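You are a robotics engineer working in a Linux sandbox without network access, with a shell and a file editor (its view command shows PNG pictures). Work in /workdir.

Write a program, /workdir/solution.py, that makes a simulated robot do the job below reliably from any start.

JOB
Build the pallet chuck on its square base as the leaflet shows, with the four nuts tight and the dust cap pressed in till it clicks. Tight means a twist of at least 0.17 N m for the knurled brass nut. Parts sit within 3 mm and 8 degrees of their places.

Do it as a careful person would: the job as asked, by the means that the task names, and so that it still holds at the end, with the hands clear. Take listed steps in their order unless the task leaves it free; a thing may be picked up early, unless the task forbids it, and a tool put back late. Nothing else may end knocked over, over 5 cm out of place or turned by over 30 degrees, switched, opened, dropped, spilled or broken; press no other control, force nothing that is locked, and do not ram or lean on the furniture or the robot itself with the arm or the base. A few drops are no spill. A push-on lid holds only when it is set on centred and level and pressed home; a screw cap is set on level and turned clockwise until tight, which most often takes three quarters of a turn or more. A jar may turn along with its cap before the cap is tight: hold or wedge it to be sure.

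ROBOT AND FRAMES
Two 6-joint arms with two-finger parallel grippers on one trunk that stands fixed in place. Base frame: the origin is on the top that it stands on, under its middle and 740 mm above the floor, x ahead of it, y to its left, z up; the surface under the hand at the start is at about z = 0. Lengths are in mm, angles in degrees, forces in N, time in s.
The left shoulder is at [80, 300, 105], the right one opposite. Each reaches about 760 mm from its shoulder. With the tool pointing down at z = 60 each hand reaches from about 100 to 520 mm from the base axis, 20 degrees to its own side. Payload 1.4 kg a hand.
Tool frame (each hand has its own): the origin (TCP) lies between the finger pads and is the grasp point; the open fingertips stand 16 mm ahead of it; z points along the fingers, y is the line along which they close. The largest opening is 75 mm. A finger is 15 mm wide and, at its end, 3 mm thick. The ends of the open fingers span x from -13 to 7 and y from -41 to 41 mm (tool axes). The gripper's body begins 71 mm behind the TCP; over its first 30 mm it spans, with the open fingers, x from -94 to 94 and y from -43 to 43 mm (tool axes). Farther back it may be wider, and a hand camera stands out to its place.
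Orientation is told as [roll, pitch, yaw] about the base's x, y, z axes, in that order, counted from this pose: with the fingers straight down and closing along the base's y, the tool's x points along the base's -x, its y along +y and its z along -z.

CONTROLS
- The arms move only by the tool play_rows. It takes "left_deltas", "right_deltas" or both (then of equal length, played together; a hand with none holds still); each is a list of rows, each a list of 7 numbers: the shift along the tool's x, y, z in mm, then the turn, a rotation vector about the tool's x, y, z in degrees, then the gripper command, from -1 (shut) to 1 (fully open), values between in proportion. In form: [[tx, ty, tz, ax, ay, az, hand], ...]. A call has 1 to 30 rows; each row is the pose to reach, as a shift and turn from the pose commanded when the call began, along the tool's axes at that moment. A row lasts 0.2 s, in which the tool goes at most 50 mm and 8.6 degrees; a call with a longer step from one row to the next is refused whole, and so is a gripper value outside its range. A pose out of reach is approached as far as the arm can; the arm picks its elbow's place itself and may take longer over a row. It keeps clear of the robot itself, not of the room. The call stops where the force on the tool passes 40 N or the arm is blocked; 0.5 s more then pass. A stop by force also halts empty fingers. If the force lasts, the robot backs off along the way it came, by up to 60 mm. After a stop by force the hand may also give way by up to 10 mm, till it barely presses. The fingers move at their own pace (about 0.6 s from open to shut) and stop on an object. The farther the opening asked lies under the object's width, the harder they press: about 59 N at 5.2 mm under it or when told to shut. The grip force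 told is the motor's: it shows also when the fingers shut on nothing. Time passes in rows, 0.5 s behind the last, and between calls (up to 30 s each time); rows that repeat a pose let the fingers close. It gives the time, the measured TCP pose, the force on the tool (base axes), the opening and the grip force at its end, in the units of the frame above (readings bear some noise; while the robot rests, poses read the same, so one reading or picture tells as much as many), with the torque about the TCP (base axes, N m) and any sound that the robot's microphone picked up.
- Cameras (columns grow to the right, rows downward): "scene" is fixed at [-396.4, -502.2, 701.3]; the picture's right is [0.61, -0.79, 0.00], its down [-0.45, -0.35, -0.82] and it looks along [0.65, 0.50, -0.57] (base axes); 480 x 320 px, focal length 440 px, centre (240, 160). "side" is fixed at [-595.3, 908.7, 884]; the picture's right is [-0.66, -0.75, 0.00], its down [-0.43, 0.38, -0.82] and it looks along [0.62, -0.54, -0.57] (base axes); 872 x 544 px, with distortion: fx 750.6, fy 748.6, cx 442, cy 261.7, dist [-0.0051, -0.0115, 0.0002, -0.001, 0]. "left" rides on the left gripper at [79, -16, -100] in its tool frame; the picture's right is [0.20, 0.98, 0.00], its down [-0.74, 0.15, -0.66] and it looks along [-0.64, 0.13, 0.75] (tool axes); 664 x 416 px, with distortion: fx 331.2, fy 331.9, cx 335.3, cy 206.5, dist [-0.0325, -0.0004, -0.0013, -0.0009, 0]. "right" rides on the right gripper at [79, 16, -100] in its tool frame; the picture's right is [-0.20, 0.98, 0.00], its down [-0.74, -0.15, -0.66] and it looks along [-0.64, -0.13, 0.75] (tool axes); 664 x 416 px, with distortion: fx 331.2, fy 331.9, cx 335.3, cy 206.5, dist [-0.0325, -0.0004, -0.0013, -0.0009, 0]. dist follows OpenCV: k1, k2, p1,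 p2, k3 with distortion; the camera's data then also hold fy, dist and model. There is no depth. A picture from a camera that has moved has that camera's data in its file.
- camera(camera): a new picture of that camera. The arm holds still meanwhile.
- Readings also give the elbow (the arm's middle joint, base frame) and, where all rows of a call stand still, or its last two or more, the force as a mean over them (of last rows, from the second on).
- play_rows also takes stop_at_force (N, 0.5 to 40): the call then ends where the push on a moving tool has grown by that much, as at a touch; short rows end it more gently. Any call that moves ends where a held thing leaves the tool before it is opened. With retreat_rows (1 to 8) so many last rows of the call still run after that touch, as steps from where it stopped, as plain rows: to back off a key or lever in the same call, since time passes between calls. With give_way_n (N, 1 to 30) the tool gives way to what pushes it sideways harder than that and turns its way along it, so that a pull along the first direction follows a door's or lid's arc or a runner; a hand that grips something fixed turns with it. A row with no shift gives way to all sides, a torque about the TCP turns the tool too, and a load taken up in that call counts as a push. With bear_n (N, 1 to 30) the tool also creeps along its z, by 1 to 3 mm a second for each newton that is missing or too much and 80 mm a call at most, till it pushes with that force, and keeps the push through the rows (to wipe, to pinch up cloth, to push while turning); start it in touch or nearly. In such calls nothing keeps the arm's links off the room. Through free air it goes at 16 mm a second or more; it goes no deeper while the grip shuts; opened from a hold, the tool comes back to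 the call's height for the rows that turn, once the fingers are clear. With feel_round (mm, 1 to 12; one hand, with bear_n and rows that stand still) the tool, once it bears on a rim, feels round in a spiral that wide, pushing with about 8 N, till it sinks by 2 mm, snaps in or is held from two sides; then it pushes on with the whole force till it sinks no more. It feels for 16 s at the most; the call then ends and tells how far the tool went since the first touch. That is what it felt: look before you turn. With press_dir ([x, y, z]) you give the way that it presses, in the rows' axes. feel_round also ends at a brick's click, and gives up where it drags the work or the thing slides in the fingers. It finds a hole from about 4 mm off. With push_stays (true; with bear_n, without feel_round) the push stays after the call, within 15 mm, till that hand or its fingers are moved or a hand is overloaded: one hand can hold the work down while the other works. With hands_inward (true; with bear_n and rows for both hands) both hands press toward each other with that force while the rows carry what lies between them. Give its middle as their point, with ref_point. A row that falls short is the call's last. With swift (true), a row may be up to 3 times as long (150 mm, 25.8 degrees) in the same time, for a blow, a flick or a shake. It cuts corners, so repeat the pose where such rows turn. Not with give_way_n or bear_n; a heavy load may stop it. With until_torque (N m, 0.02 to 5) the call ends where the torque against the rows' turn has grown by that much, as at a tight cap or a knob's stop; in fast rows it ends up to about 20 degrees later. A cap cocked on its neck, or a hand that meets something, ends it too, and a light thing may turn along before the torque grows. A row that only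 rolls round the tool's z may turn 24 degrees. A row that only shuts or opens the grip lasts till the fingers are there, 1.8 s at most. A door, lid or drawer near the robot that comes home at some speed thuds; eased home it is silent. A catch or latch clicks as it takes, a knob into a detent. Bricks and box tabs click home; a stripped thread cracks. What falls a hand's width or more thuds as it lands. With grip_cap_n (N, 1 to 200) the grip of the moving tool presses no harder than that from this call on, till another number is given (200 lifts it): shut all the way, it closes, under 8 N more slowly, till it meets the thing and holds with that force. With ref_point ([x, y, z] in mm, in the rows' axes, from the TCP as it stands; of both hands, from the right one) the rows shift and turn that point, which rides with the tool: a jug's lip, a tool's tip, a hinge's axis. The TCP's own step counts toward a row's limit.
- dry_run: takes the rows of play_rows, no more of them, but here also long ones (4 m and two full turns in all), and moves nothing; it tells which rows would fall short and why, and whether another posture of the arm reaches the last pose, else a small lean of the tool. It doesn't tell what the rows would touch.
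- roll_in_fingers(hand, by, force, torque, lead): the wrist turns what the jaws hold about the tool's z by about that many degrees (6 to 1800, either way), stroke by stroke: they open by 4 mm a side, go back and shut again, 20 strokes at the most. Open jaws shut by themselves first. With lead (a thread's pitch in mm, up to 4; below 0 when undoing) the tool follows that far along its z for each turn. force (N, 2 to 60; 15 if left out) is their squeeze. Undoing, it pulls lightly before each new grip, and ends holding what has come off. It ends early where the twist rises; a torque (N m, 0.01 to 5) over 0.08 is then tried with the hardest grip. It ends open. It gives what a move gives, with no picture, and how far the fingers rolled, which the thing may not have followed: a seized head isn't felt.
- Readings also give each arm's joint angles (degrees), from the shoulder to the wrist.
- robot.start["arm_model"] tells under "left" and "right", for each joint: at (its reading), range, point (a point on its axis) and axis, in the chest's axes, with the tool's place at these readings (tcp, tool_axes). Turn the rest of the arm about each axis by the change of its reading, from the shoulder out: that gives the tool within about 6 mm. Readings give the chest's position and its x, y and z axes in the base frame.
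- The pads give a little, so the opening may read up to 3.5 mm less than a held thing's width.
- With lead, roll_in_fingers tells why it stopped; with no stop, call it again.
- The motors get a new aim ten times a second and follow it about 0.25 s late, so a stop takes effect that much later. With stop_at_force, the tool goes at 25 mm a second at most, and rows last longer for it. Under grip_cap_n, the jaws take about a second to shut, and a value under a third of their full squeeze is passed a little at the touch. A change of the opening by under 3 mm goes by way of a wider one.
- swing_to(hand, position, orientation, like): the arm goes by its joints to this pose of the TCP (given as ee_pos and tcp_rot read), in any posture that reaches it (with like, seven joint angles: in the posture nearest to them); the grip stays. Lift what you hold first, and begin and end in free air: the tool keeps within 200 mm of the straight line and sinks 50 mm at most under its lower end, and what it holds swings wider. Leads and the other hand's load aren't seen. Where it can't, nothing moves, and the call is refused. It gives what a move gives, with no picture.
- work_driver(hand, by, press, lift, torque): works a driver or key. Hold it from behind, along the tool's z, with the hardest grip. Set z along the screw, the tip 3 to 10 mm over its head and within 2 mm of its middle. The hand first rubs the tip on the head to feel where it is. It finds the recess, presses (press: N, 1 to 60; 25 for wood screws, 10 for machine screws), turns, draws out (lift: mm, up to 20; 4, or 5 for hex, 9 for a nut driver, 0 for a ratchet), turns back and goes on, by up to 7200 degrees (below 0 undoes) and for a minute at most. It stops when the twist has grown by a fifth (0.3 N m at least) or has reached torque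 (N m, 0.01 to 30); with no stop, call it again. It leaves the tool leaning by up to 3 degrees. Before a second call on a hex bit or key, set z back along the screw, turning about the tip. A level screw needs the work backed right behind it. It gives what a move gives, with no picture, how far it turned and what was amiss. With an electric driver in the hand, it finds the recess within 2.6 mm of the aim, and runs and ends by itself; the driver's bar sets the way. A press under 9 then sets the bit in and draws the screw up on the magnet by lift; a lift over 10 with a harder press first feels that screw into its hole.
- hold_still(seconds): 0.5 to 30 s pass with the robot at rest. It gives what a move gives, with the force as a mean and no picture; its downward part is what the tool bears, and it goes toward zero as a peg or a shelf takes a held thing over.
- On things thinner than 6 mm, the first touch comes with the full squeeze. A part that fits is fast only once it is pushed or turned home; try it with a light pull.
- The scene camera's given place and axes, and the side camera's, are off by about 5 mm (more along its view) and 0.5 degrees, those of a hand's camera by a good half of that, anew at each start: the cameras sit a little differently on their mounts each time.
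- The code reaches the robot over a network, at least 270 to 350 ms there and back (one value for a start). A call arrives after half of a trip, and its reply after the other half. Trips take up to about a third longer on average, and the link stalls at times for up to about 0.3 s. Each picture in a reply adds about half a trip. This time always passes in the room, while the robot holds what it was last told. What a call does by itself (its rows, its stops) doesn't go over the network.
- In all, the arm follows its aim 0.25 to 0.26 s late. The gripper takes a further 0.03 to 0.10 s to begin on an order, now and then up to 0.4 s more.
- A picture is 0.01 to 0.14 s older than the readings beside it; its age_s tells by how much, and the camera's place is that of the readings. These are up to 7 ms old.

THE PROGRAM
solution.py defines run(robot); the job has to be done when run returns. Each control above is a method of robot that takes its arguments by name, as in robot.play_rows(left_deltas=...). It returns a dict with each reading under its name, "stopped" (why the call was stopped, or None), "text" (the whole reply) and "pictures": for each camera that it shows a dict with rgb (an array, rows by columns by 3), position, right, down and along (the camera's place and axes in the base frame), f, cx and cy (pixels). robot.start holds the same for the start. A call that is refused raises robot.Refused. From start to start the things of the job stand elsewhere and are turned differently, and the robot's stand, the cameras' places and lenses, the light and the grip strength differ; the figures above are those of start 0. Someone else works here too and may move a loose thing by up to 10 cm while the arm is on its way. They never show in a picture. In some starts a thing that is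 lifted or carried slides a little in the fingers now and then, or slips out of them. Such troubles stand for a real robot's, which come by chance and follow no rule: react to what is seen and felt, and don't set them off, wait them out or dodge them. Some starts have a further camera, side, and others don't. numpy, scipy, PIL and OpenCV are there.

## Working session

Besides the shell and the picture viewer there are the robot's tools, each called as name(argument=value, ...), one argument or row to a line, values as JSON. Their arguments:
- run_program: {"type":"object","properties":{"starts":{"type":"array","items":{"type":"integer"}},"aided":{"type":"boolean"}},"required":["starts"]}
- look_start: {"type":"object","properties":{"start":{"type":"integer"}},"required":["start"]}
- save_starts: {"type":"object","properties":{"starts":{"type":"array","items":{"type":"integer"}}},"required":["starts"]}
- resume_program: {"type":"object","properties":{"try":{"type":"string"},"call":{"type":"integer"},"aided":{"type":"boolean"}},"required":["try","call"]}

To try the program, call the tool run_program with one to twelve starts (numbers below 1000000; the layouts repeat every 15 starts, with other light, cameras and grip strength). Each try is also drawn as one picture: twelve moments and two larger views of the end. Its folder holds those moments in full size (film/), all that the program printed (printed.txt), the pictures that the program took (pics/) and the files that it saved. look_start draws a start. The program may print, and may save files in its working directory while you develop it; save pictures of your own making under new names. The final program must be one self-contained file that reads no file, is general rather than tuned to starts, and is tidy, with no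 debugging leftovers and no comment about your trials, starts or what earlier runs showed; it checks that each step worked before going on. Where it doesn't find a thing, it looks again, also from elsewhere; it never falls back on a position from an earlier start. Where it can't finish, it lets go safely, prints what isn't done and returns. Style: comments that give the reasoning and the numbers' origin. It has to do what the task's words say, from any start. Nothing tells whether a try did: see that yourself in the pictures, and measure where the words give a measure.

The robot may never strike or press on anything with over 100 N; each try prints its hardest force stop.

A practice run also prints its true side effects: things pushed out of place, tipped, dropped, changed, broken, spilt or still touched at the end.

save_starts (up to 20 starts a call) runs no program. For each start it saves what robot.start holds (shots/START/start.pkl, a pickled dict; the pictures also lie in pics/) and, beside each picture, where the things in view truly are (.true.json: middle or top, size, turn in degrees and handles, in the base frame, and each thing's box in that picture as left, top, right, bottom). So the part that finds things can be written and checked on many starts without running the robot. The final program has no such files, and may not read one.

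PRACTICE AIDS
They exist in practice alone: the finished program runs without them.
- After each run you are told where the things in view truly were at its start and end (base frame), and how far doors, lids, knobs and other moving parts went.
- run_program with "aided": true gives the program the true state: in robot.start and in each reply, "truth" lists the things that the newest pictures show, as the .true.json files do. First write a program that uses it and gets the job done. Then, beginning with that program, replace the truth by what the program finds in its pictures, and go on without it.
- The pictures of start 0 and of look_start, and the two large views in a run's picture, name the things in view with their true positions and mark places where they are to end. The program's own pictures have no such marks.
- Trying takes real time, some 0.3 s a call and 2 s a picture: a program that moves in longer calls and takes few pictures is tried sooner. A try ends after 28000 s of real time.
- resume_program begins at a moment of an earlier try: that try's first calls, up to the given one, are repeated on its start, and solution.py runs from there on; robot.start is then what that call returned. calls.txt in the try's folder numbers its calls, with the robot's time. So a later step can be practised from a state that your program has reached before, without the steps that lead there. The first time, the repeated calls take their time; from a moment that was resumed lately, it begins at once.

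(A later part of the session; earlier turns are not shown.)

View /workdir/tmp/m.png

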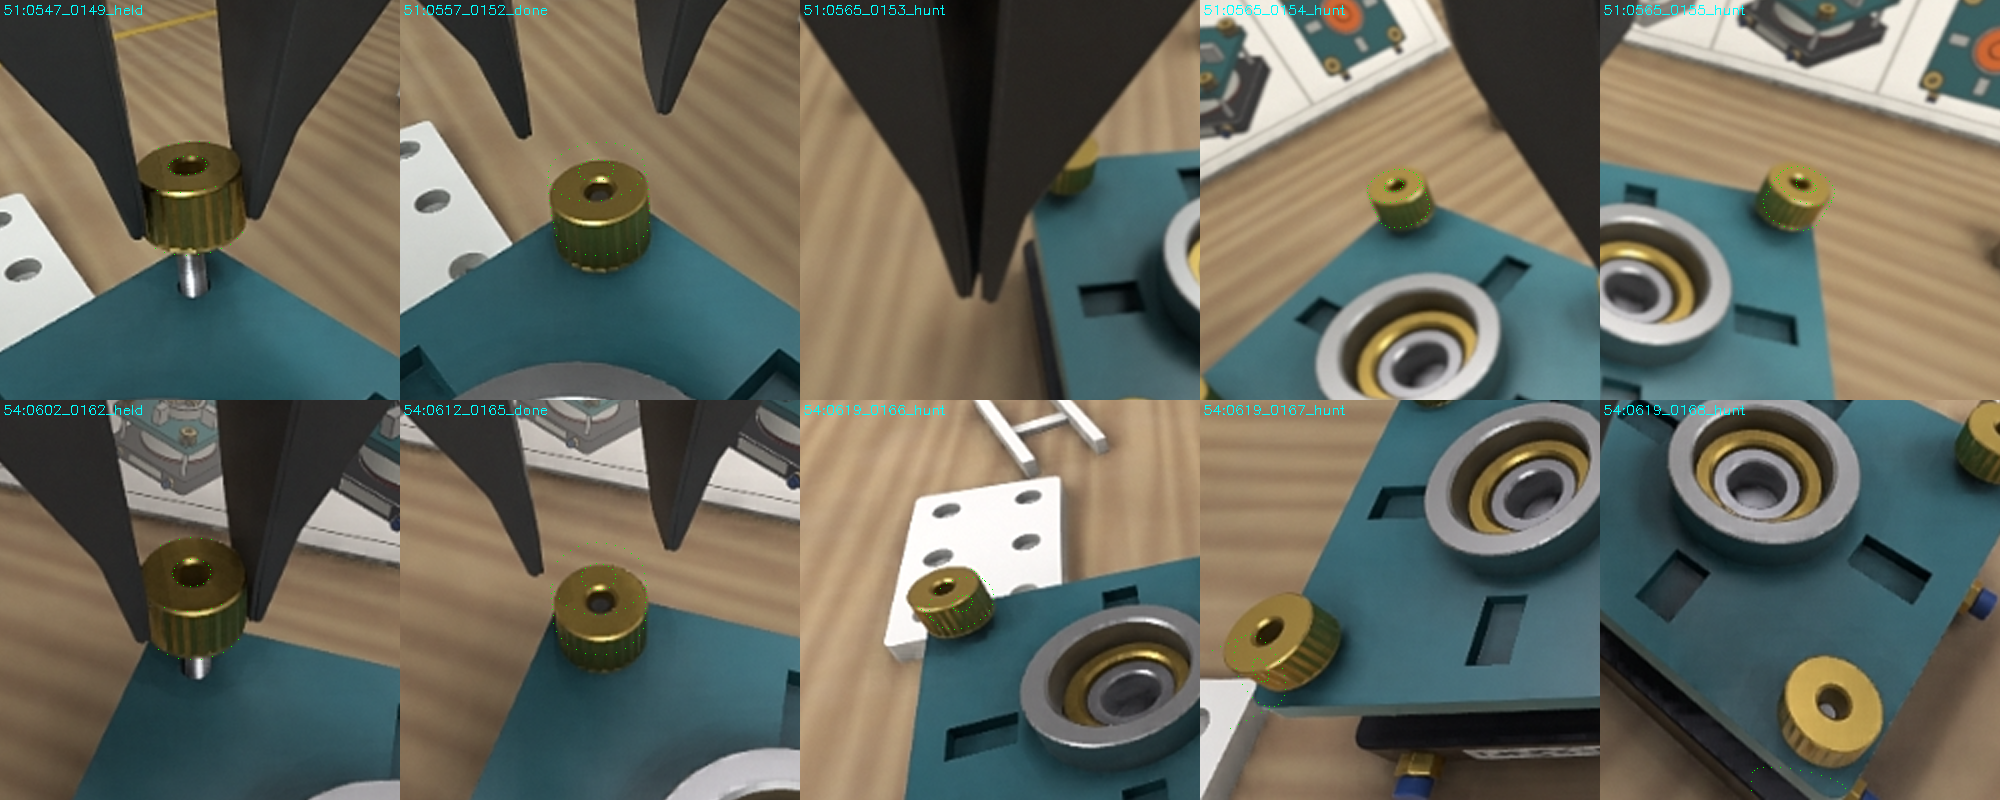

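```bash
cd /workdir && wc -l src/*.py && cat src/a_geom.py src/b_parts.py
```

```text
  106 src/a_geom.py
  148 src/b_parts.py
  312 src/c_vision.py
  335 src/d_arm.py
  422 src/e_bench.py
  181 src/f_job.py
  448 src/g_job.py
 1952 total
"""Builds the pallet chuck on its base in the leaflet's order: seal, six springs, barrel,
piston, ball cage, cover, four nuts, four key blocks, dust cap.

The arms' readings are off by centimetres and degrees, while the fits have under a
millimetre of play. So everything rests on the hand cameras: the edges of a solid model of
each part are fitted to the pictures. Those fits calibrate the arms, find the parts, tell
how a part lies in the fingers, steer it to its seat and check that it got there.

Lengths are in mm, angles in degrees, forces in N. A pose is a 4 x 4 matrix.
"""
import cmath
import copy
import math
import re
from collections import namedtuple
from functools import cached_property, lru_cache
from itertools import islice, product
from operator import itemgetter

import cv2
import numpy as np
from scipy.ndimage import distance_transform_edt, map_coordinates
from scipy.spatial import ConvexHull
from scipy.spatial.transform import Rotation

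# ------------------------------------------------------------------------------ geometry

UP = np.array([0., 0., 1.])
DOWN = np.diag([-1., 1., -1., 1.])  # the tool at roll = pitch = yaw = 0
norm = np.linalg.norm
first = itemgetter(0)


def shift(x=0., y=0., z=0.):
    pose = np.eye(4)
    pose[:3, 3] = x, y, z
    return pose


def turn(x=0., y=0., z=0.):
    """The turn by a rotation vector."""
    pose = np.eye(4)
    pose[:3, :3] = cv2.Rodrigues(np.radians([float(x), y, z]))[0]
    return pose


def step(six):
    """The pose for three numbers of shift and three of rotation vector."""
    pose = turn(*six[3:6])
    pose[:3, 3] = six[:3]
    return pose


def inv(pose):
    back = np.eye(4)
    back[:3, :3] = pose[:3, :3].T
    back[:3, 3] = -back[:3, :3] @ pose[:3, 3]
    return back


def between(start, end):
    """The six numbers for which start @ step(six) is end."""
    pose = inv(start) @ end
    return np.r_[pose[:3, 3], Rotation.from_matrix(pose[:3, :3]).as_rotvec(degrees=True)]


def apply(pose, points):
    return np.asarray(points, float) @ pose[:3, :3].T + pose[:3, 3]


def about(point, rotation):
    """A rotation in the base's axes, made about a point."""
    return shift(*point) @ rotation @ shift(*-np.asarray(point))


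def unit(vectors):
    return vectors / np.maximum(norm(vectors, axis=-1, keepdims=True), 1e-9)


def wrap(angle, period=360.):
    return (angle + period / 2) % period - period / 2


def bearing(vector):
    return math.degrees(math.atan2(vector[1], vector[0]))


def yaw_of(pose):
    return bearing(pose[:, 0])


def tilt_of(pose):
    return math.degrees(math.acos(np.clip(pose[2, 2], -1, 1)))


def upright(pose, z):
    """The same place and heading, standing level at the height z."""
    return shift(*pose[:2, 3], z) @ turn(z=yaw_of(pose))


class Trouble(Exception):
    """A step did not go as planned; whoever catches this looks again and retries."""


class Hopeless(Trouble):
    """Trouble that another try would not cure."""
# --------------------------------------------------------------------------------- parts

# An upright prism, solid or cut in from above: round with the radius a, or a box of half
# sizes a and b. A bevel sets the upper rim back into the material.
Prism = namedtuple('Prism', 'solid low high a b x y bevel', defaults=(0, 0, 0, 0))


class Shape:
    """A solid made of prisms, with points along its edges."""
    MARCH = np.r_[np.geomspace(.6, 8, 8), np.arange(10, 120, 3)]  # steps along a sight line

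    def __init__(self, *prisms):
        self.prisms = prisms
        self.height = max(p.high for p in prisms)
        self.radius = max(math.hypot(p.a, p.b) for p in prisms)
        self.middle = self.height / 2 * UP
        # Lower rims lie in shadow, so they weigh less.
        self.rims = np.vstack([self.rim(p, p.high, -p.bevel if p.solid else p.bevel, 1)
                               + self.rim(p, p.low, 0, .3) for p in prisms])

    @staticmethod
    def rim(p, z, wider, weight):
        """Rows of point, tangent and weight round a prism."""
        a, b = p.a + wider, p.b + wider
        if p.b:
            rows = [(a * (i - j * u), b * (j + i * u), -j, i)
                    for i, j in ((1, 0), (0, 1), (-1, 0), (0, -1))
                    for u in np.linspace(-.85, .85, int(4 + (b if i else a) / 2))]
        else:
            rows = [(a * math.cos(t), a * math.sin(t), -math.sin(t), math.cos(t))
                    for t in np.linspace(0, 2 * math.pi, int(10 + 1.8 * a), endpoint=False)]
        return [(p.x + x, p.y + y, z, u, v, 0, weight) for x, y, u, v in rows]

    def edges(self, eye):
        """The rows of all rims and upright outlines that can be seen from a point."""
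        rows = []
        for p in (p for p in self.prisms if p.solid):
            if p.b:  # the big plates' corners are rounded off and give no edge
                feet = [(i * p.a, j * p.b) for i in (1, -1) for j in (1, -1) if p.a < 30]
            else:
                far, way = cmath.polar(complex(eye[0] - p.x, eye[1] - p.y))
                half = math.acos(p.a / max(far, p.a))
                feet = [(p.a * math.cos(t), p.a * math.sin(t)) for t in (way + half, way - half)]
            heights = np.linspace(p.low, p.high, int(3 + (p.high - p.low) / 2.5))[1:-1]
            rows += [(p.x + x, p.y + y, z, 0, 0, 1, 1) for x, y in feet for z in heights]
        rows = np.vstack([self.rims, *rows])
        return rows[~self.hides(rows[:, :3], eye)]

    def hides(self, points, eye):
        lines = points[:, None] + unit(eye - points)[:, None] * self.MARCH[:, None]
        x, y, z = np.ascontiguousarray(lines.transpose(2, 0, 1), np.float32)
        inside = np.zeros(x.shape, bool)
        for p in self.prisms:
            u, v = x - p.x, y - p.y
            hit = (abs(u) < p.a) & (abs(v) < p.b) if p.b else u * u + v * v < p.a ** 2
            hit &= z > p.low
            inside = inside | hit & (z < p.high) if p.solid else inside & ~hit
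        return inside.any(1)

    def distance(self, points):
        """How far points lie outside the solid prisms."""
        x, y, z = np.moveaxis(points, -1, 0)
        return np.min([np.maximum(np.maximum(abs(x - p.x) - p.a, abs(y - p.y) - p.b) if p.b
                                  else np.hypot(x - p.x, y - p.y) - p.a,
                                  np.maximum(z - p.high, p.low - z))
                       for p in self.prisms if p.solid], 0)


class Stack(list):
    """Several (shape, pose) that act as one shape."""

    def edges(self, eye):
        rows = []
        for shape, pose in self:
            own = shape.edges(apply(inv(pose), eye))
            rows.append(np.c_[apply(pose, own[:, :3]), own[:, 3:6] @ pose[:3, :3].T, own[:, 6]])
        rows = np.vstack(rows)
        return rows[~self.hides(rows[:, :3], eye)]

    def hides(self, points, eye):
        hidden = np.zeros(len(points), bool)
        for shape, pose in self:
            hidden |= shape.hides(apply(inv(pose), points), apply(inv(pose), eye))
        return hidden

    def distance(self, points):
        return np.min([shape.distance(apply(inv(pose), points)) for shape, pose in self], 0)


def tube(height, outer, inner, bevel=0.):
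    return Shape(Prism(1, 0, height, outer, bevel=bevel), Prism(0, 0, height, inner, bevel=bevel))


# All sizes were measured in close views of the parts. A part's frame is under its middle.
POCKETS = [apply(turn(z=60 * i), (22, 0, 0))[:2] for i in range(6)]
STUDS = [(52, 52), (-52, -52), (52, -52), (-52, 52)]  # crosswise, as nuts are tightened
SLOTS = [(10.4, 6.4, 45, 0), (10.4, 6.4, -45, 0), (6.4, 10.4, 0, 45), (6.4, 10.4, 0, -45)]

# period: the turn after which a part looks the same (0 if it is round). rests: the height
# at which it is laid out. bands: level rings (height, inner and outer radius) with the
# colour that shows there, or with '-' the colour that does not.
Kind = namedtuple('Kind', 'name count period rests shape bands')
BASE = Kind('base', 1, 180, 0,
            Shape(Prism(1, 2.4, 22, 65, 65, bevel=.3), Prism(1, 22, 32, 33.45),
                  *(Prism(0, 8, 32, 6.67, 0, *xy) for xy in POCKETS),
                  *(Prism(1, 22, 81.2, 3, 0, *xy, 1) for xy in STUDS)),
            ((32, 0, 30, 'grey'), (22, 42, 60, 'black'), (32, 0, 12, '-black'),
             (22, 105, 115, '-black')))
SEAL = Kind('seal', 1, 0, 12, tube(4, 48.9, 34.6), ((4, 37, 47, 'red'), (4, 15, 27, '-red')))
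SPRING = Kind('spring', 6, 0, 0, tube(25, 6, 3.9),
              ((23, 0, 5, 'yellow'), (3, 0, 5, 'yellow'), (12, 10, 18, 'wood')))
BARREL = Kind('barrel', 1, 0, 0,
              Shape(Prism(1, 1.5, 34, 49, bevel=.25), Prism(0, 1.5, 32.5, 34.45)),
              ((34, 37, 47, 'grey'), (34, 52, 60, 'wood')))
PISTON = Kind('piston', 1, 0, 0,
              Shape(Prism(1, 1, 8.7, 33.5, bevel=.6), Prism(1, 9.3, 24.7, 14, bevel=.35),
                    Prism(0, 9.3, 24.5, 9, bevel=.4)),
              ((9, 18, 31, 'grey'), (9, 38, 46, 'wood')))
CAGE = Kind('ball cage', 1, 0, 0, tube(17.8, 20, 14.8, .25),
            ((17, 15, 19, 'yellow'), (3, 15, 19, 'yellow'), (9, 26, 32, 'wood')))
COVER = Kind('cover', 1, 90, 0,
             Shape(Prism(1, 0, 10, 65, 65), Prism(1, 10, 24.8, 29, bevel=.3),
                   Prism(0, 0, 24.3, 21.2, bevel=.7),
                   *(Prism(0, 0, 10, 3.6, 0, *xy) for xy in STUDS),
                   *(Prism(0, 3, 10, *slot) for slot in SLOTS)),
             ((10, 42, 62, 'teal'), (25, 22, 28, '-teal'), (10, 80, 95, 'wood')))
NUT = Kind('nut', 4, 0, 0, tube(14, 11, 3.5, .4),
           ((10, 4, 10, 'yellow'), (2, 4, 10, 'yellow'), (7, 17, 23, 'wood')))
KEY = Kind('key block', 4, 180, 0, Shape(Prism(1, .5, 26.6, 9.9, 5.9, bevel=.5)),
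           ((27, 0, 5, 'grey'), (27, 14, 22, 'wood')))
CAP = Kind('dust cap', 1, 0, 0,
           Shape(Prism(1, 8, 9.7, 24.7), Prism(1, 9.7, 24.7, 10.9, bevel=.5)),
           ((10, 0, 22, 'orange'), (10, 30, 36, 'wood')))
KINDS = (BASE, COVER, SEAL, BARREL, PISTON, CAP, CAGE, NUT, SPRING, KEY)  # large to small
FITTINGS = Shape(Prism(1, 0, 20, 50, 78))  # the room that the base's brass air fittings take


def lies(kind):
    """The ways in which a dropped part may lie, as poses about its middle: a small one
    upright or on a side, a flat one level or with an edge on something."""
    poses = [turn(z=yaw) for yaw in range(0, kind.period or 1, 15)]
    if kind.shape.radius < 22:
        poses += [turn(z=way) @ turn(y=90) @ face for way in range(0, 180, 15)
                  for face in poses[::6]]
    else:
        poses += [turn(z=way) @ turn(y=tilt) @ turn(z=-way) @ pose for tilt in (9, 20)
                  for way in range(0, 360, 45) for pose in poses]
    return [pose @ shift(*-kind.shape.middle) for pose in poses]
```

```bash
cd /workdir && cat src/c_vision.py
```

```text
# -------------------------------------------------------------------------------- vision

# A finger's outline in the tool frame, with y counted from its pad.
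FINGER = np.array([(-49.6, 1.4, -38), (-5.4, -.9, 13), (7.8, -.9, 13), (7.8, 1.9, 13),
                   (8.3, 6.4, -14.1), (8.6, 23.1, -55)])
FINGER_ROOT = np.array([(8.6, 25, -58), (8.6, 0, -58), (-20, 22, -71), (-20, 0, -71),
                        (-66, 0, -60)])
PALM = np.array([(x, y, z) for x in (-80, -18) for y in (-68, 68) for z in (-58, -85)])

# score: how well the model's edges run along the picture's, from -1 to 1. shown: the share
# of them that is in view. weight: the inverse covariance of the pose.
Fit = namedtuple('Fit', 'pose score shown weight')


def fingers(points, opening):
    return [(points + [0, opening / 2, 0]) * [1, side, 1] for side in (1, -1)]


class Hull:
    """A convex body that can hide edges."""

    def __init__(self, corners):
        self.faces = ConvexHull(corners).equations

    def hides(self, points, eye):
        lines = points[:, None] + unit(eye - points)[:, None] * Shape.MARCH[2:, None]
        return ((lines @ self.faces[:, :3].T + self.faces[:, 3]).max(2) < .6).any(1)


def ramp(values, zero, one):
    return np.clip((values - zero) / (one - zero), 0, 1)


def sample(image, pixels, outside=0.):
    pixels = pixels.astype(np.float32)
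    return cv2.remap(image, pixels[..., 0], pixels[..., 1], cv2.INTER_LINEAR,
                     borderValue=(outside,) * 3)


def square(half, spacing):
    """A level grid of points round the origin."""
    ticks = np.arange(-round(half / spacing), round(half / spacing) + 1) * spacing
    return np.stack(np.meshgrid(ticks, ticks, [0.], indexing='ij'), -1)[:, :, 0]


class View:
    """One picture of a hand camera. pose is the camera's, and may be corrected later."""

    def __init__(self, picture, pose, wood=None):
        self.pose, self.shot = pose, None
        self.focal = picture['f'], picture.get('fy', picture['f'])
        self.centre = picture['cx'] - .5, picture['cy'] - .5  # pixel middles are whole numbers
        self.distortion = [float(k) for k in picture.get('dist', np.zeros(5))]
        self.rgb = picture['rgb']
        self.open = np.zeros(self.rgb.shape[:2], np.float32)  # 1 where nothing is in the way
        self.open[3:-3, 3:-3] = 1
        self.wood = self.find_wood(self.tints(5), wood)

    def tints(self, stride=1):
        """log(red / green), log(green / blue) and log(green)."""
        rgb = cv2.GaussianBlur(np.float32(self.rgb), (0, 0), .8)[::stride, ::stride]
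        red, green, blue = np.moveaxis(np.log(rgb + 8), 2, 0)
        return np.array([red - green, green - blue, green])

    @cached_property
    def light(self):
        """Blur acts on the light itself, so only there does an edge stay in its place."""
        return cv2.GaussianBlur(np.float32(np.linspace(0, 1, 256) ** 2.2)[self.rgb], (0, 0), .6)

    @cached_property
    def grain(self):
        return self.directions(cv2.GaussianBlur(2 * np.sqrt(np.float32(self.rgb)), (0, 0), .6))

    @cached_property
    def colours(self):
        """Soft masks, from the tints as counted from the wood's."""
        a, b, shade = self.tints() - self.wood[:, None, None]
        grey = ramp(a + b, -.1, -.22) * ramp(a, -.45, -.33)
        return {'grey': grey, 'black': grey * ramp(shade, .1, -.6),
                'wood': ramp(abs(a + b - .03), .19, .13) * ramp(abs(a - b), .2, .12),
                'yellow': ramp(b - a, .08, .22) * ramp(b, .05, .2),
                'orange': ramp(a, .12, .25) * ramp(b, -.05, .1) * ramp(b - a, .45, .25),
                'red': ramp(a - b, .25, .45), 'teal': ramp(a, -.28, -.42)}

    @staticmethod
    def directions(image):
        """Each pixel's edge direction as a doubled angle, of length 1 for any clear edge."""
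        gx, gy = cv2.Sobel(image, -1, 1, 0), cv2.Sobel(image, -1, 0, 1)
        xx, yy, xy = (gx * gx).sum(2), (gy * gy).sum(2), (gx * gy).sum(2)
        return np.dstack([yy - xx, -2 * xy]) / (xx + yy + 40)[..., None]

    def tinted(self, kind):
        """The picture to fit a kind in. A spring's coils make false edges, so for springs
        it holds only what is yellower than the wood, with the gaps filled."""
        if kind is not SPRING:
            return self
        view = copy.copy(self)
        yellow = self.light[..., 1] - self.light[..., 2] * math.exp(2.2 * self.wood[1] + .15)
        yellow = cv2.morphologyEx(np.maximum(yellow, .001), cv2.MORPH_CLOSE,
                                  cv2.getStructuringElement(cv2.MORPH_ELLIPSE, (9, 9)))
        view.light = np.dstack([yellow] * 3)
        view.grain = self.directions(cv2.GaussianBlur(25 * view.light ** .45, (0, 0), .6))
        return view

    @staticmethod
    def find_wood(tints, known):
        """The wooden top's tint: the commonest warm one. It tells the colour cast, which
        stays for a camera, and the exposure, which doesn't."""
        tints = tints[:, :60].reshape(3, -1).T  # the rows beyond look at the wall
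        warmth = tints[:, 0] + tints[:, 1]
        wood = known.copy() if known is not None else np.median(
            tints[warmth >= .6 * np.percentile(warmth, 88)], 0)
        for _ in range(6):
            near = tints[norm(tints[:, :2] - wood[:2], axis=1) < .07]
            if len(near) > 50:
                free = slice(0 if known is None else 2, 3)
                wood[free] = np.median(near, 0)[free]
        return wood

    def project(self, points):
        return self.lens(*np.moveaxis(np.float32(apply(inv(self.pose), points)), -1, 0))

    def lens(self, x, y, z):
        x, y = x / np.maximum(z, .01), y / np.maximum(z, .01)
        k1, k2, p1, p2 = self.distortion[:4]
        r = x * x + y * y
        near = r < 3  # the lens's formula holds only about as far as the picture reaches
        gain = 1 + near * (k1 * r + k2 * r * r + 2 * (p1 * y + p2 * x))
        return np.stack([(x * gain + near * r * p2) * self.focal[0] + self.centre[0],
                         (y * gain + near * r * p1) * self.focal[1] + self.centre[1]], -1)

    def block_hand(self, opening):
        """Leaves out what the gripper covers; for a pose that is in the tool frame."""
        for body in (*fingers(np.vstack([FINGER, FINGER_ROOT]), opening), PALM):
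            hull = cv2.convexHull(self.project(body).round().astype(np.int32))
            cv2.fillConvexPoly(self.open, hull, 0)
            cv2.polylines(self.open, [hull], True, 0, 7)

    def unblocked(self):
        """The same picture with the fingers left in, for what lies between them."""
        view = copy.copy(self)
        view.light, view.grain = self.light, self.grain
        view.open = np.pad(np.ones_like(self.open[3:-3, 3:-3]), 3)
        return view

    def edges(self, shape, pose, others=()):
        """The shape's edge rows that show in the picture, and their share of all.
        others are the (shape, pose) of what may hide them."""
        eye = self.pose[:3, 3]
        rows = shape.edges(apply(inv(pose), eye))
        points = apply(pose, rows[:, :3])
        shown = sample(self.open, self.project(points[None]))[0] > .9
        shown &= ~Stack(others).hides(points, eye)
        return rows[shown], np.average(shown, weights=rows[:, 6])

    def trace(self, rows, pose):
        """The pixels of edge rows and the edges' directions there."""
        pixels = self.project(apply(pose, rows[:, :3]))
        return pixels, unit(self.project(apply(pose, rows[:, :3] + .3 * rows[:, 3:6])) - pixels)

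    def agreement(self, rows, pose, shifts, grain):
        """The score of edge rows for each of some shifts of their pose."""
        u, v = self.trace(rows, pose)[1].T
        wanted = np.float32(np.c_[u * u - v * v, 2 * u * v] * rows[:, 6:] / rows[:, 6].sum())
        points = np.float32(apply(inv(self.pose) @ pose, rows[:, :3]).T)[:, None]
        shifts = np.float32(shifts @ self.pose[:3, :3]).T[..., None]
        return np.concatenate([
            np.tensordot(sample(grain, self.lens(*points + shifts[:, i:i + 100])), wanted)
            for i in range(0, shifts.shape[1], 100)])

    def snap(self, rows, pose, reach):
        """Looks across each edge, up to reach pixels, for the picture's own edge."""
        pixels, along = self.trace(rows, pose)
        across = along[:, ::-1] * [1, -1]
        ticks = np.arange(-reach - 1, reach + 1.1, .5)
        lines = pixels[:, None] + across[:, None] * ticks[:, None]
        light = sum(sample(self.light, lines + along[:, None] * k) for k in (-1, 0, 1)) / 3
        light /= (light.mean(1, keepdims=True) + .01) ** .75
        slope = norm(light[:, 2:] - light[:, :-2], axis=2)
        before, here, after = slope[:, :-2], slope[:, 1:-1], slope[:, 2:]
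        peaks = (here > before) * (here >= after) * here
        best = np.argmax(peaks * np.exp(-.5 * (ticks[2:-2] / reach) ** 2), 1)
        before, here, after, peak = (values[np.arange(len(best)), best]
                                     for values in (before, here, after, peaks))
        offset = ticks[best + 2] + .25 * (after - before) / np.maximum(
            2 * here - before - after, 1e-6) * (peak > 0)
        return pixels + across * offset[:, None], across, ramp(peak, .04, .12) * rows[:, 6]

    def align(self, rows, prior, spread, reaches):
        """Moves a pose till its edge rows lie on the picture's; a robust Gauss-Newton fit.
        spread: the standard deviations of the pose about prior, in its own axes."""
        pose, stiffness = prior, np.diag(np.power(spread, -2.))
        for reach in reaches:
            found, across, trust = self.snap(rows, pose, reach)
            tried = np.array([apply(pose @ step(six), rows[:, :3]) for six in .05 * np.eye(7, 6)])
            *moved, miss = ((self.project(tried) - found) * across).sum(2)
            slopes = (moved - miss).T / .05
            away, change = between(prior, pose), np.zeros(6)
            for power in (1, 1, 2, 2, 2):
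                share = trust / (1 + ((miss + slopes @ change) / (.4 + reach / 4)) ** 2) ** power
                weight = slopes.T * share @ slopes
                change = -np.linalg.solve(weight + stiffness,
                                          slopes.T @ (share * miss) + stiffness @ away)
            pose = pose @ step(change)
        return pose, weight

    def fit(self, shape, pose, spread, others=(), reaches=(3, 2, 2)):
        rows, shown = self.edges(shape, pose, others)
        if len(rows) < 8:
            return Fit(pose, 0., 0., np.zeros((6, 6)))
        pose, weight = self.align(rows, pose, spread, reaches)
        return Fit(pose, self.agreement(rows, pose, np.zeros((1, 3)), self.grain)[0],
                   shown, weight)

    def search(self, shape, poses, shifts, spread, others=(), tries=1, reaches=(3, 2, 2)):
        """Tries each pose at each shift, and fits the shape from the best few."""
        grain, starts = cv2.GaussianBlur(self.grain, (0, 0), 1.2), []
        shifts = shifts.reshape(-1, 3)
        for pose in poses:
            rows = self.edges(shape, pose, others)[0]
            if len(rows) >= 8:
                scores = self.agreement(rows, pose, shifts, grain)
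                starts.append((scores.max(), shift(*shifts[scores.argmax()]) @ pose))
        starts.sort(key=lambda start: -start[0])
        return max((self.fit(shape, start, spread, others, reaches=reaches)
                    for _, start in starts[:tries]), key=lambda fit: fit.score,
                   default=Fit(poses[0], 0., 0., np.zeros((6, 6))))

    def likeness(self, bands, points, spacing):
        """How well the colours suit a part's bands at each point of a grid, from 0 to 1."""
        likeness = 1
        for z, inner, outer, colour in bands:
            pixels = self.project(points + [0, 0, z])
            seen = sample(self.open, pixels)
            match = sample(self.colours[colour.lstrip('-')], pixels)
            radii = norm(square(outer, spacing), axis=2)
            band = np.float32((radii >= inner) & (radii <= outer))
            share, seen = (cv2.filter2D(image, -1, band / band.sum())
                           for image in (seen * abs(colour.startswith('-') - match), seen))
            likeness = likeness * share / np.maximum(seen, .5)
        return likeness

    def spots(self, kind, middle, half):
        """The places in a level square whose colours suit a part best."""
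        spacing = 2 if kind.shape.radius < 25 else 3
        points = square(half + 1.5 * kind.shape.radius + 10, spacing) + middle
        likeness = self.likeness(kind.bands, points, spacing)
        size = 1 + 2 * int(max(10, kind.shape.radius / 2) / spacing)
        peaks = (likeness >= cv2.dilate(likeness, np.ones((size, size)))) & (likeness > .2)
        peaks &= abs(points - middle).max(2) <= half
        order = np.argsort(-likeness[peaks])[:kind.count + 3]
        return list(zip(points[peaks][order], likeness[peaks][order]))

    def locate(self, kind, spot):
        """The best fit of a part that stands near a spot, at any heading."""
        far = norm(spot - self.pose[:3, 3])
        headings = range(0, kind.period or 1, 15 if kind is KEY else 6)
        return self.search(kind.shape, [shift(*spot) @ turn(z=yaw) for yaw in headings],
                           square(5 + kind.shape.radius / 8, min(1.25, far / 250)),
                           (5, 5, .7 + far / 200, .4, .4, 8), tries=2)

    def detect(self, kind):
        """Every (merit, fit) of what looks like a part of this kind on the top."""
        found = []
        middle = np.r_[self.pose[:2, 3] + 170 * unit(self.pose[:2, 2]), kind.rests]
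        for spot, likeness in self.spots(kind, middle, 350):
            if norm(spot - self.pose[:3, 3]) < 560:  # a spring is 7 pixels wide there
                fit = self.locate(kind, spot)
                if fit.score > .4 and fit.shown > .4:
                    found.append((fit.score * min(1, likeness + .3), fit))
        return found


class Panel(list):
    """Views from several sides that find a part together, whichever way it lies."""

    def locate(self, kind, spot, others):
        """The best (score, pose) of a part with its middle or its top near a spot."""
        spacing, lean = (1.5, 1.5) if kind.shape.radius < 22 else (2.5, 6)
        shifts = spacing * (np.indices((11, 11, 17)).reshape(3, -1).T - (5, 5, 11))
        grains, starts = [cv2.GaussianBlur(view.grain, (0, 0), spacing) for view in self], []
        for lie in lies(kind):
            pose, scores = shift(*spot) @ lie, np.zeros(len(shifts))
            for view, grain in zip(self, grains):
                rows, shown = view.edges(kind.shape, pose, others)
                if len(rows) >= 8:
                    rows = rows[::1 + len(rows) // 120]
                    scores += shown * view.agreement(rows, pose, shifts, grain)
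            starts.append((scores.max(), shift(*spot + shifts[scores.argmax()]), lie))
        return max((self.fit(Stack([(kind.shape, lie)]), middle, (4, 4, 4, lean, lean, 6), others)
                    for _, middle, lie in sorted(starts, key=first)[-4:]), key=first)

    def fit(self, shape, pose, spread, others):
        """Pools the views' fits by their weights. One view alone cannot earn the full score."""
        for reaches in ((6, 4), (4, 3), (3, 2), (2, 2)):
            fits = [view.fit(shape, pose, spread, others, reaches) for view in self]
            pose = pose @ step(np.linalg.solve(
                sum(fit.weight for fit in fits) + np.diag(np.power(spread, -2.)),
                sum(fit.weight @ between(pose, fit.pose) for fit in fits)))
        fits = [view.fit(shape, pose, [.5] * 6, others, (2, 2)) for view in self]
        return (sum(fit.score * fit.shown for fit in fits)
                / max(1.3, sum(fit.shown for fit in fits)), pose @ shape[0][1])


def leaf_through(views):
    """Each view with its camera's pose as now known. Its layers take 13 MB, so they are
    dropped after use."""
    for view in views:
        view.pose = view.shot.pose()
        yield view
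        for layer in ('light', 'grain', 'colours'):
            vars(view).pop(layer, None)
```

```bash
cd /workdir && cat src/d_arm.py
```

```text
# ---------------------------------------------------------------------------------- arms

class Linkage:
    """Closed-form kinematics of one arm, with the sizes from the robot's arm model.

    A posture q is (swing, shoulder, elbow, wrist pitch, wrist lean, roll). It is zero with
    the upper arm upright, the forearm ahead and the fingers down; the joints turn about
    z, y, y, y, x and z. Points in the arm's plane are complex: height + i * reach.
    """
    AXES = np.eye(3)[[2, 1, 1, 1, 0, 2]]
    ZERO = np.array([0., 0., 90., 90., 90., 0.])  # the joints' readings in that posture

    def __init__(self, model, chest):
        real = [i for i, axis in enumerate(model['axis']) if any(axis)]
        at, limits, points, axes = (np.array(model[key], float)[real]
                                    for key in ('at', 'range', 'point', 'axis'))
        moved, joints, signs = shift(*chest), [], []
        for point, axis, angle, own in zip(points, axes, self.ZERO - at, self.AXES):
            joints.append(apply(moved, point))
            signs.append(np.sign(moved[:3, :3] @ axis @ own))
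            moved = moved @ about(point, turn(*unit(axis) * angle))
        self.limits = np.sort((limits - self.ZERO[:, None]) * np.array(signs)[:, None]).T
        self.limits[0, 2] = -62  # the elbow is straight, and so of no use, at -76
        self.foot = joints[0] * [1, 1, 0]
        wrist = np.r_[joints[5][:2], joints[4][2]]  # where the last two axes cross
        self.hand = shift(*apply(moved, model['tcp']) - wrist) @ DOWN
        plane = [complex(p[2], p[0] - self.foot[0]) for p in (*joints[1:4], wrist)]
        self.links = np.diff(plane, prepend=0)

    def joints(self, q):
        """The shoulder, the elbow, the wrist's pitch joint and the wrist's centre."""
        plane = np.cumsum(self.links * np.exp(1j * np.radians(np.cumsum([0, *q[1:4]]))))
        swing = math.radians(q[0])
        return self.foot + np.array([plane.imag * math.cos(swing),
                                     plane.imag * math.sin(swing), plane.real]).T

    def forward(self, q):
        pose = turn(z=q[0]) @ turn(y=q[1] + q[2] + q[3]) @ turn(x=q[4]) @ turn(z=q[5])
        pose[:3, 3] = self.joints(q)[3]
        return pose @ self.hand

    def inverse(self, pose):
        """The elbow-up posture, whatever the joints' limits; None if it is too far."""
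        wrist = pose @ inv(self.hand)
        x, y, z = wrist[:3, 3] - self.foot
        swing = bearing((x, y))
        rest = turn(z=-swing) @ wrist
        pitch = math.atan2(rest[0, 2], rest[2, 2])
        mount, upper, fore, last = self.links
        span = complex(z, math.hypot(x, y)) - mount - last * cmath.exp(1j * pitch)
        cosine = (abs(span) ** 2 + abs(upper) ** 2 - abs(fore) ** 2) / (2 * abs(span * upper))
        if abs(cosine) >= 1:
            return None
        shoulder = cmath.phase(span / upper) - math.acos(cosine)
        forearm = cmath.phase((span - upper * cmath.exp(1j * shoulder)) / fore)
        return np.array([swing, *np.degrees([
            shoulder, forearm - shoulder, pitch - forearm,
            -math.asin(max(-1, min(1, rest[1, 2]))), math.atan2(rest[1, 0], rest[1, 1])])])

    def margin(self, q):
        """How far a posture is from the nearest joint limit."""
        return -90. if q is None else min((q - self.limits[0]).min(), (self.limits[1] - q).min())


class Flaws:
    """How an arm truly lies, given its motors' posture. Its numbers are fitted to pictures."""
    # Usual value and spread of: the six joints' zeros, the sag of the four joints that bear
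    # weight, the swing's backlash, the foot's shift and tilt, the fingertips' shift, and
    # the camera's turn about them.
    USUAL, SPREAD = np.array(
        [(0, .5), (0, .8), (0, 1), (0, 3), (0, 2), (0, 3), (.3, .3), (.25, .4), (.6, .5), (.75, .4),
         (.1, .05), (0, 1.5), (0, 1.5), (1, 1.5), (0, .25), (-.65, .35),
         (0, .6), (0, .6), (-.7, 1), (0, .3), (0, .3), (0, .3)]).T

    def __init__(self, linkage, home, numbers):
        self.linkage, self.home, self.numbers = linkage, home, numbers
        self.zeros, self.sags, self.backlash, foot, tilt, tips, camera = np.split(
            numbers, [6, 10, 11, 14, 16, 19])
        self.foot, self.tips, self.camera = turn(*tilt), shift(*tips), turn(*camera)
        # The reading of the TCP's place is right in the home posture.
        off = linkage.forward(home) - self.tool(home)
        self.foot = shift(*off[:3, 3] + foot) @ self.foot

    def changed(self, change):
        return Flaws(self.linkage, self.home, self.numbers + change)

    def bends(self, q):
        """By how much each joint is off: sag goes with the level lever of what it bears."""
        upper, fore, hand, lean, roll = np.radians([*np.cumsum(q[1:4]), *q[4:]])
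        wrist = -math.sin(hand) - .1 * math.cos(roll)
        elbow = math.cos(fore - .24) + .3 * wrist
        levers = (.9 * math.sin(upper) + .55 * elbow, elbow, wrist,
                  .2 * math.sin(roll) - math.sin(lean))
        return self.zeros + [0, *self.sags * levers, 0]

    def tool(self, q, slack=0.):
        """slack, from -1 to 1, is where the swing's motor stands in its backlash."""
        q = q + self.bends(q)
        q[:1] -= slack * self.backlash
        return self.foot @ self.linkage.forward(q) @ self.tips

    def posture(self, tool):
        """The motors' posture for a true pose of the tool, or None if it is out of reach."""
        true = self.linkage.inverse(inv(self.foot) @ tool @ inv(self.tips))
        if true is None:
            return None
        q = true - self.bends(true - self.bends(true))
        return q if self.linkage.margin(q) > 1 else None


class Arm:
    """One arm with its camera. Callers deal in true poses of the tool, or in postures."""

    def __init__(self, robot, name, sounds):
        self.robot, self.name, self.reply, self.sounds = robot, name, robot.start, sounds
        self.side = 1 if name == 'left' else -1
        self.linkage = Linkage(robot.start['arm_model'][name], robot.start['chest position'])
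        self.q = self.aim = self.linkage.inverse(self.read())  # as read, and as commanded
        self.flaws = Flaws(self.linkage, self.q, Flaws.USUAL)
        self.slack, self.hang = 0., np.zeros(6)
        self.in_step = True  # whether aim is just what the robot holds as its command
        self.asked, self.force = 75., 200  # the opening and the squeeze that the fingers are told
        self.held = None  # the Thing in the fingers, with its pose in the tool frame
        self.caution = 0.  # by how much elbow_room has proved too generous
        self.find_camera(robot.start['pictures'][name])

    def read(self):
        pose = shift(*self.reply[self.name + '_ee_pos'])
        pose[:3, :3] = Rotation.from_euler('xyz', self.reply[self.name + '_tcp_rot'],
                                           degrees=True).as_matrix()
        return pose @ DOWN

    @property
    def tool(self):
        return self.flaws.tool(self.q, self.slack)

    @property
    def opening(self):
        return self.reply[self.name + '_gripper_width']

    @property
    def push(self):
        return self.reply[self.name + '_wrist_force'][2]

    @property
    def twist(self):
        """The torque against a clockwise turn, in N m."""
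        return self.reply[self.name + '_moment'][2]

    def find_camera(self, picture):
        """The camera sits up to 7 mm off its given place; the open fingers show where."""
        given = shift(*picture['position'])
        given[:3, :3] = Rotation.from_matrix(
            np.transpose([picture[axis] for axis in ('right', 'down', 'along')])).as_matrix()
        view = View(picture, inv(self.read()) @ given)
        rows = np.array([(*a + (b - a) * t, *unit(b - a), 1)
                         for line in fingers(FINGER, self.opening) for a, b in zip(line, line[1:])
                         for t in np.linspace(0, 1, int(3 + norm(b - a) / 3.5))[1:-1]])
        shifts = np.vstack([square(10, .75).reshape(-1, 3) + z * UP for z in range(-14, 15, 2)])
        shifts = shifts @ view.pose[:3, :3].T
        scores = view.agreement(rows, np.eye(4), shifts, cv2.GaussianBlur(view.grain, (0, 0), 1.5))
        seen, _ = view.align(rows, shift(*shifts[scores.argmax()]), (8, 8, 8, .5, .5, .5),
                             (6, 4, 3, 2, 2))
        self.mount = view.pose = shift(*-seen[:3, 3]) @ view.pose
        view.block_hand(0)
        self.window = view  # in the tool frame: what shows past the shut fingers

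    def camera(self, q, slack, flaws):
        return flaws.tool(q, slack) @ flaws.camera @ self.mount

    def look(self):
        picture = self.robot.camera(camera=self.name)['pictures'][self.name]
        view = View(picture, self.mount, self.window.wood)
        view.block_hand(self.opening)
        view.shot = Shot(self, self.q, self.slack)
        view.pose = view.shot.pose()
        return view

    def note(self, reply):
        """Takes in the readings of a reply."""
        self.reply, before = reply, self.q
        self.sounds += re.findall(r'\b(click|snap|pop)', reply['text'])
        q = self.linkage.inverse(self.read())
        self.q = self.aim if q is None else q
        self.slack = np.clip(self.slack + (self.q[0] - before[0]) / .1, -1, 1)

    def steps(self, postures, pace=45, sweep=8):
        """Postures from the first to the last, near enough to each other to be rows."""
        steps = []
        for a, b in zip(postures, postures[1:]):
            poses = [self.linkage.forward(q) for q in np.linspace(a, b, 6)]
            sixes = 5 * np.array([between(*pair) for pair in zip(poses, poses[1:])])
            count = max(norm(sixes[:, :3], axis=1).max() / pace,
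                        norm(sixes[:, 3:], axis=1).max() / sweep)
            steps += list(np.linspace(a, b, 2 + int(count))[1:])
        return steps

    def play(self, postures, pace=45, swift=False):
        """Goes through postures; pace is the way per row."""
        steps = self.steps([self.aim, *postures], pace, 25 if swift else 8)
        for begin in range(0, len(steps), 30):
            start, some = self.linkage.forward(self.aim), steps[begin:begin + 30]
            rows = [[*map(float, between(start, self.linkage.forward(q))),
                     float(self.asked / 37.5 - 1)] for q in some]
            try:
                reply = self.robot.play_rows(**{self.name + '_deltas': rows},
                                             grip_cap_n=self.force, swift=swift)
            except self.robot.Refused as refusal:
                raise Trouble(f'a move was refused: {refusal}') from None
            self.aim = some[-1]
            self.note(reply)
            if reply['stopped'] or 'out of reach' in reply['text']:
                self.aim, self.in_step = self.q, False
                if 'meet the robot' in reply['text']:
                    self.caution = min(self.caution + 3, 9)
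                raise Trouble(f'the {self.name} arm stopped: {reply["stopped"] or "out of reach"}')

    def fall_in_step(self):
        """Rows count from the last command, which a stop changes; swing_to sets it anew."""
        pose = self.linkage.forward(self.aim)
        angles = Rotation.from_matrix((pose @ DOWN)[:3, :3]).as_euler('xyz', degrees=True)
        try:
            self.note(self.robot.swing_to(
                hand=self.name, position=pose[:3, 3].tolist(), orientation=angles.tolist(),
                like=list(self.reply[self.name + '_joint angles'])))
            self.in_step = True
        except self.robot.Refused:
            pass  # the command is only a little off, and the next journey tries again

    def reach(self, tool):
        q = self.flaws.posture(tool)
        if q is None:
            raise Trouble(f'{tool[:3, 3].round()} is out of the {self.name} arm\'s reach')
        return q

    def elbow_room(self, q, opening):
        """How much nearer the hand may come to the robot, to about 5 mm. The distances
        that the robot keeps are read off its dry runs: from the gripper's body, its camera
        and its fingers to the upper arm's axis and to a slab inside each arm's foot."""
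        shoulder, elbow = self.linkage.joints(q)[:2]
        points = apply(self.linkage.forward(q), [(-40, 0, -84), (82, -18 * self.side, -145),
                                                 (-2, opening / 2, 3), (-2, -opening / 2, 3)])
        along, upper = unit(elbow - shoulder), points - shoulder
        upper -= np.outer(np.maximum(upper @ along, 0), along)
        feet = np.maximum(abs(abs(points) - abs(self.linkage.foot)) - [10, 80, 53], 0)
        gaps = norm([upper, feet], axis=2) - [[118, 68, 56, 56], [102, 32, 39, 39]]
        return gaps.min() - self.caution

    def eased(self, tool):
        """The posture for a pose in free air. If it takes that, the fingers are tilted
        outward to reach it, and the hand is moved outward to keep off the arm."""
        out = unit((tool[:3, 3] - self.linkage.foot) * [1, 1, 0])
        for way in range(0, 150, 5):
            tilted = (self.flaws.posture(shift(*out * way) @ about(
                tool[:3, 3], turn(*np.cross(out, UP) * tilt)) @ tool) for tilt in range(0, 50, 3))
            q = next((q for q in tilted if q is not None), None)
            if q is None or self.elbow_room(q, max(self.opening, self.asked)) > 10:
                return q
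        return None

    def perch(self, swing, radius, roll, z=170):
        """The posture with the fingers down at a place given from the arm's own foot."""
        return self.eased(shift(*self.linkage.foot) @ turn(z=swing) @ shift(radius, 0, z)
                          @ turn(z=roll) @ DOWN)

    def hang_free(self):
        """Notes by how much the arm, with its load, hangs off its command in free air."""
        self.hang = self.aim - self.q

    def line(self, tool, pace=20):
        """Goes straight to a pose. What the arm now lies off its command is made up for, but
        only 4 mm more than in free air: more is no friction but a touch, and would press."""
        start = self.tool
        six = between(start, tool)
        lag = self.linkage.forward(self.aim) - self.linkage.forward(self.q + self.hang)
        trim = self.hang + (self.aim - self.q - self.hang) * 4 / max(4, norm(lag[:3, 3]))
        trim[:1] += self.slack * self.flaws.backlash
        shares = np.linspace(0, 1, 2 + int(max(norm(six[:3]) / 12, norm(six[3:]) / 7)))[1:-1]
        way = [self.flaws.posture(start @ step(six * share)) for share in shares]
        self.play([q + trim for q in way + [self.reach(tool)] * 2 if q is not None], pace)

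    def settle(self, tool, tolerance, free=False):
        """The joints stick and slip by a millimetre, so corrects till the readings agree.
        Returns the miss that is left. free: the pose lies in free air."""
        for tries in range(8):
            miss = norm((tool - self.tool)[:3, 3] * [1, 1, .4])
            if miss < tolerance * (1 + tries / 8) or tries == 7:
                return miss
            if free and tries == 2:
                self.hang_free()
            self.line(tool)

    def rub(self, tool, radius):
        """Circles round a pose in a widening spiral. Sideways the arm is as soft as
        0.2 N/mm, so a part that finds its hole meanwhile stays in it."""
        way = [self.flaws.posture(shift(*apply(turn(z=45 * i), (radius * min(1, .3 + i / 18), 0, 0)))
                                  @ tool) for i in range(20)] + [self.reach(tool)] * 2
        self.play([q + self.hang for q in way if q is not None])

    def grip(self, opening, force=200):
        self.asked, self.force = min(opening, 75.), force
        self.play([self.aim])

    def lift(self, rise):
        """Slowly up; but in one go after a stop, as rows that end too near the robot are void."""
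        q = self.eased(shift(z=rise) @ self.tool)
        if q is not None and self.in_step:
            self.line(self.flaws.tool(q), 9)
        elif q is not None:
            self.play([q])

    def let_go(self):
        """Takes the strain off first, or the arm would spring aside as the fingers open."""
        self.hang = np.zeros(6)
        if self.asked == 0:
            self.play([self.q], 8)
            self.held = None
            self.grip(self.opening + 5)
        self.lift(25)


class Shot:
    """Where an arm stood for a picture."""

    def __init__(self, arm, q, slack):
        self.arm, self.q, self.slack = arm, q, slack
        back = inv(self.pose())
        # How the camera moves, in its own frame, with a hundredth of each of the flaws.
        self.nudges = np.array([back @ arm.camera(q, slack, arm.flaws.changed(change))
                                for change in .01 * np.eye(len(Flaws.USUAL))])

    def pose(self):
        return self.arm.camera(self.q, self.slack, self.arm.flaws)
```

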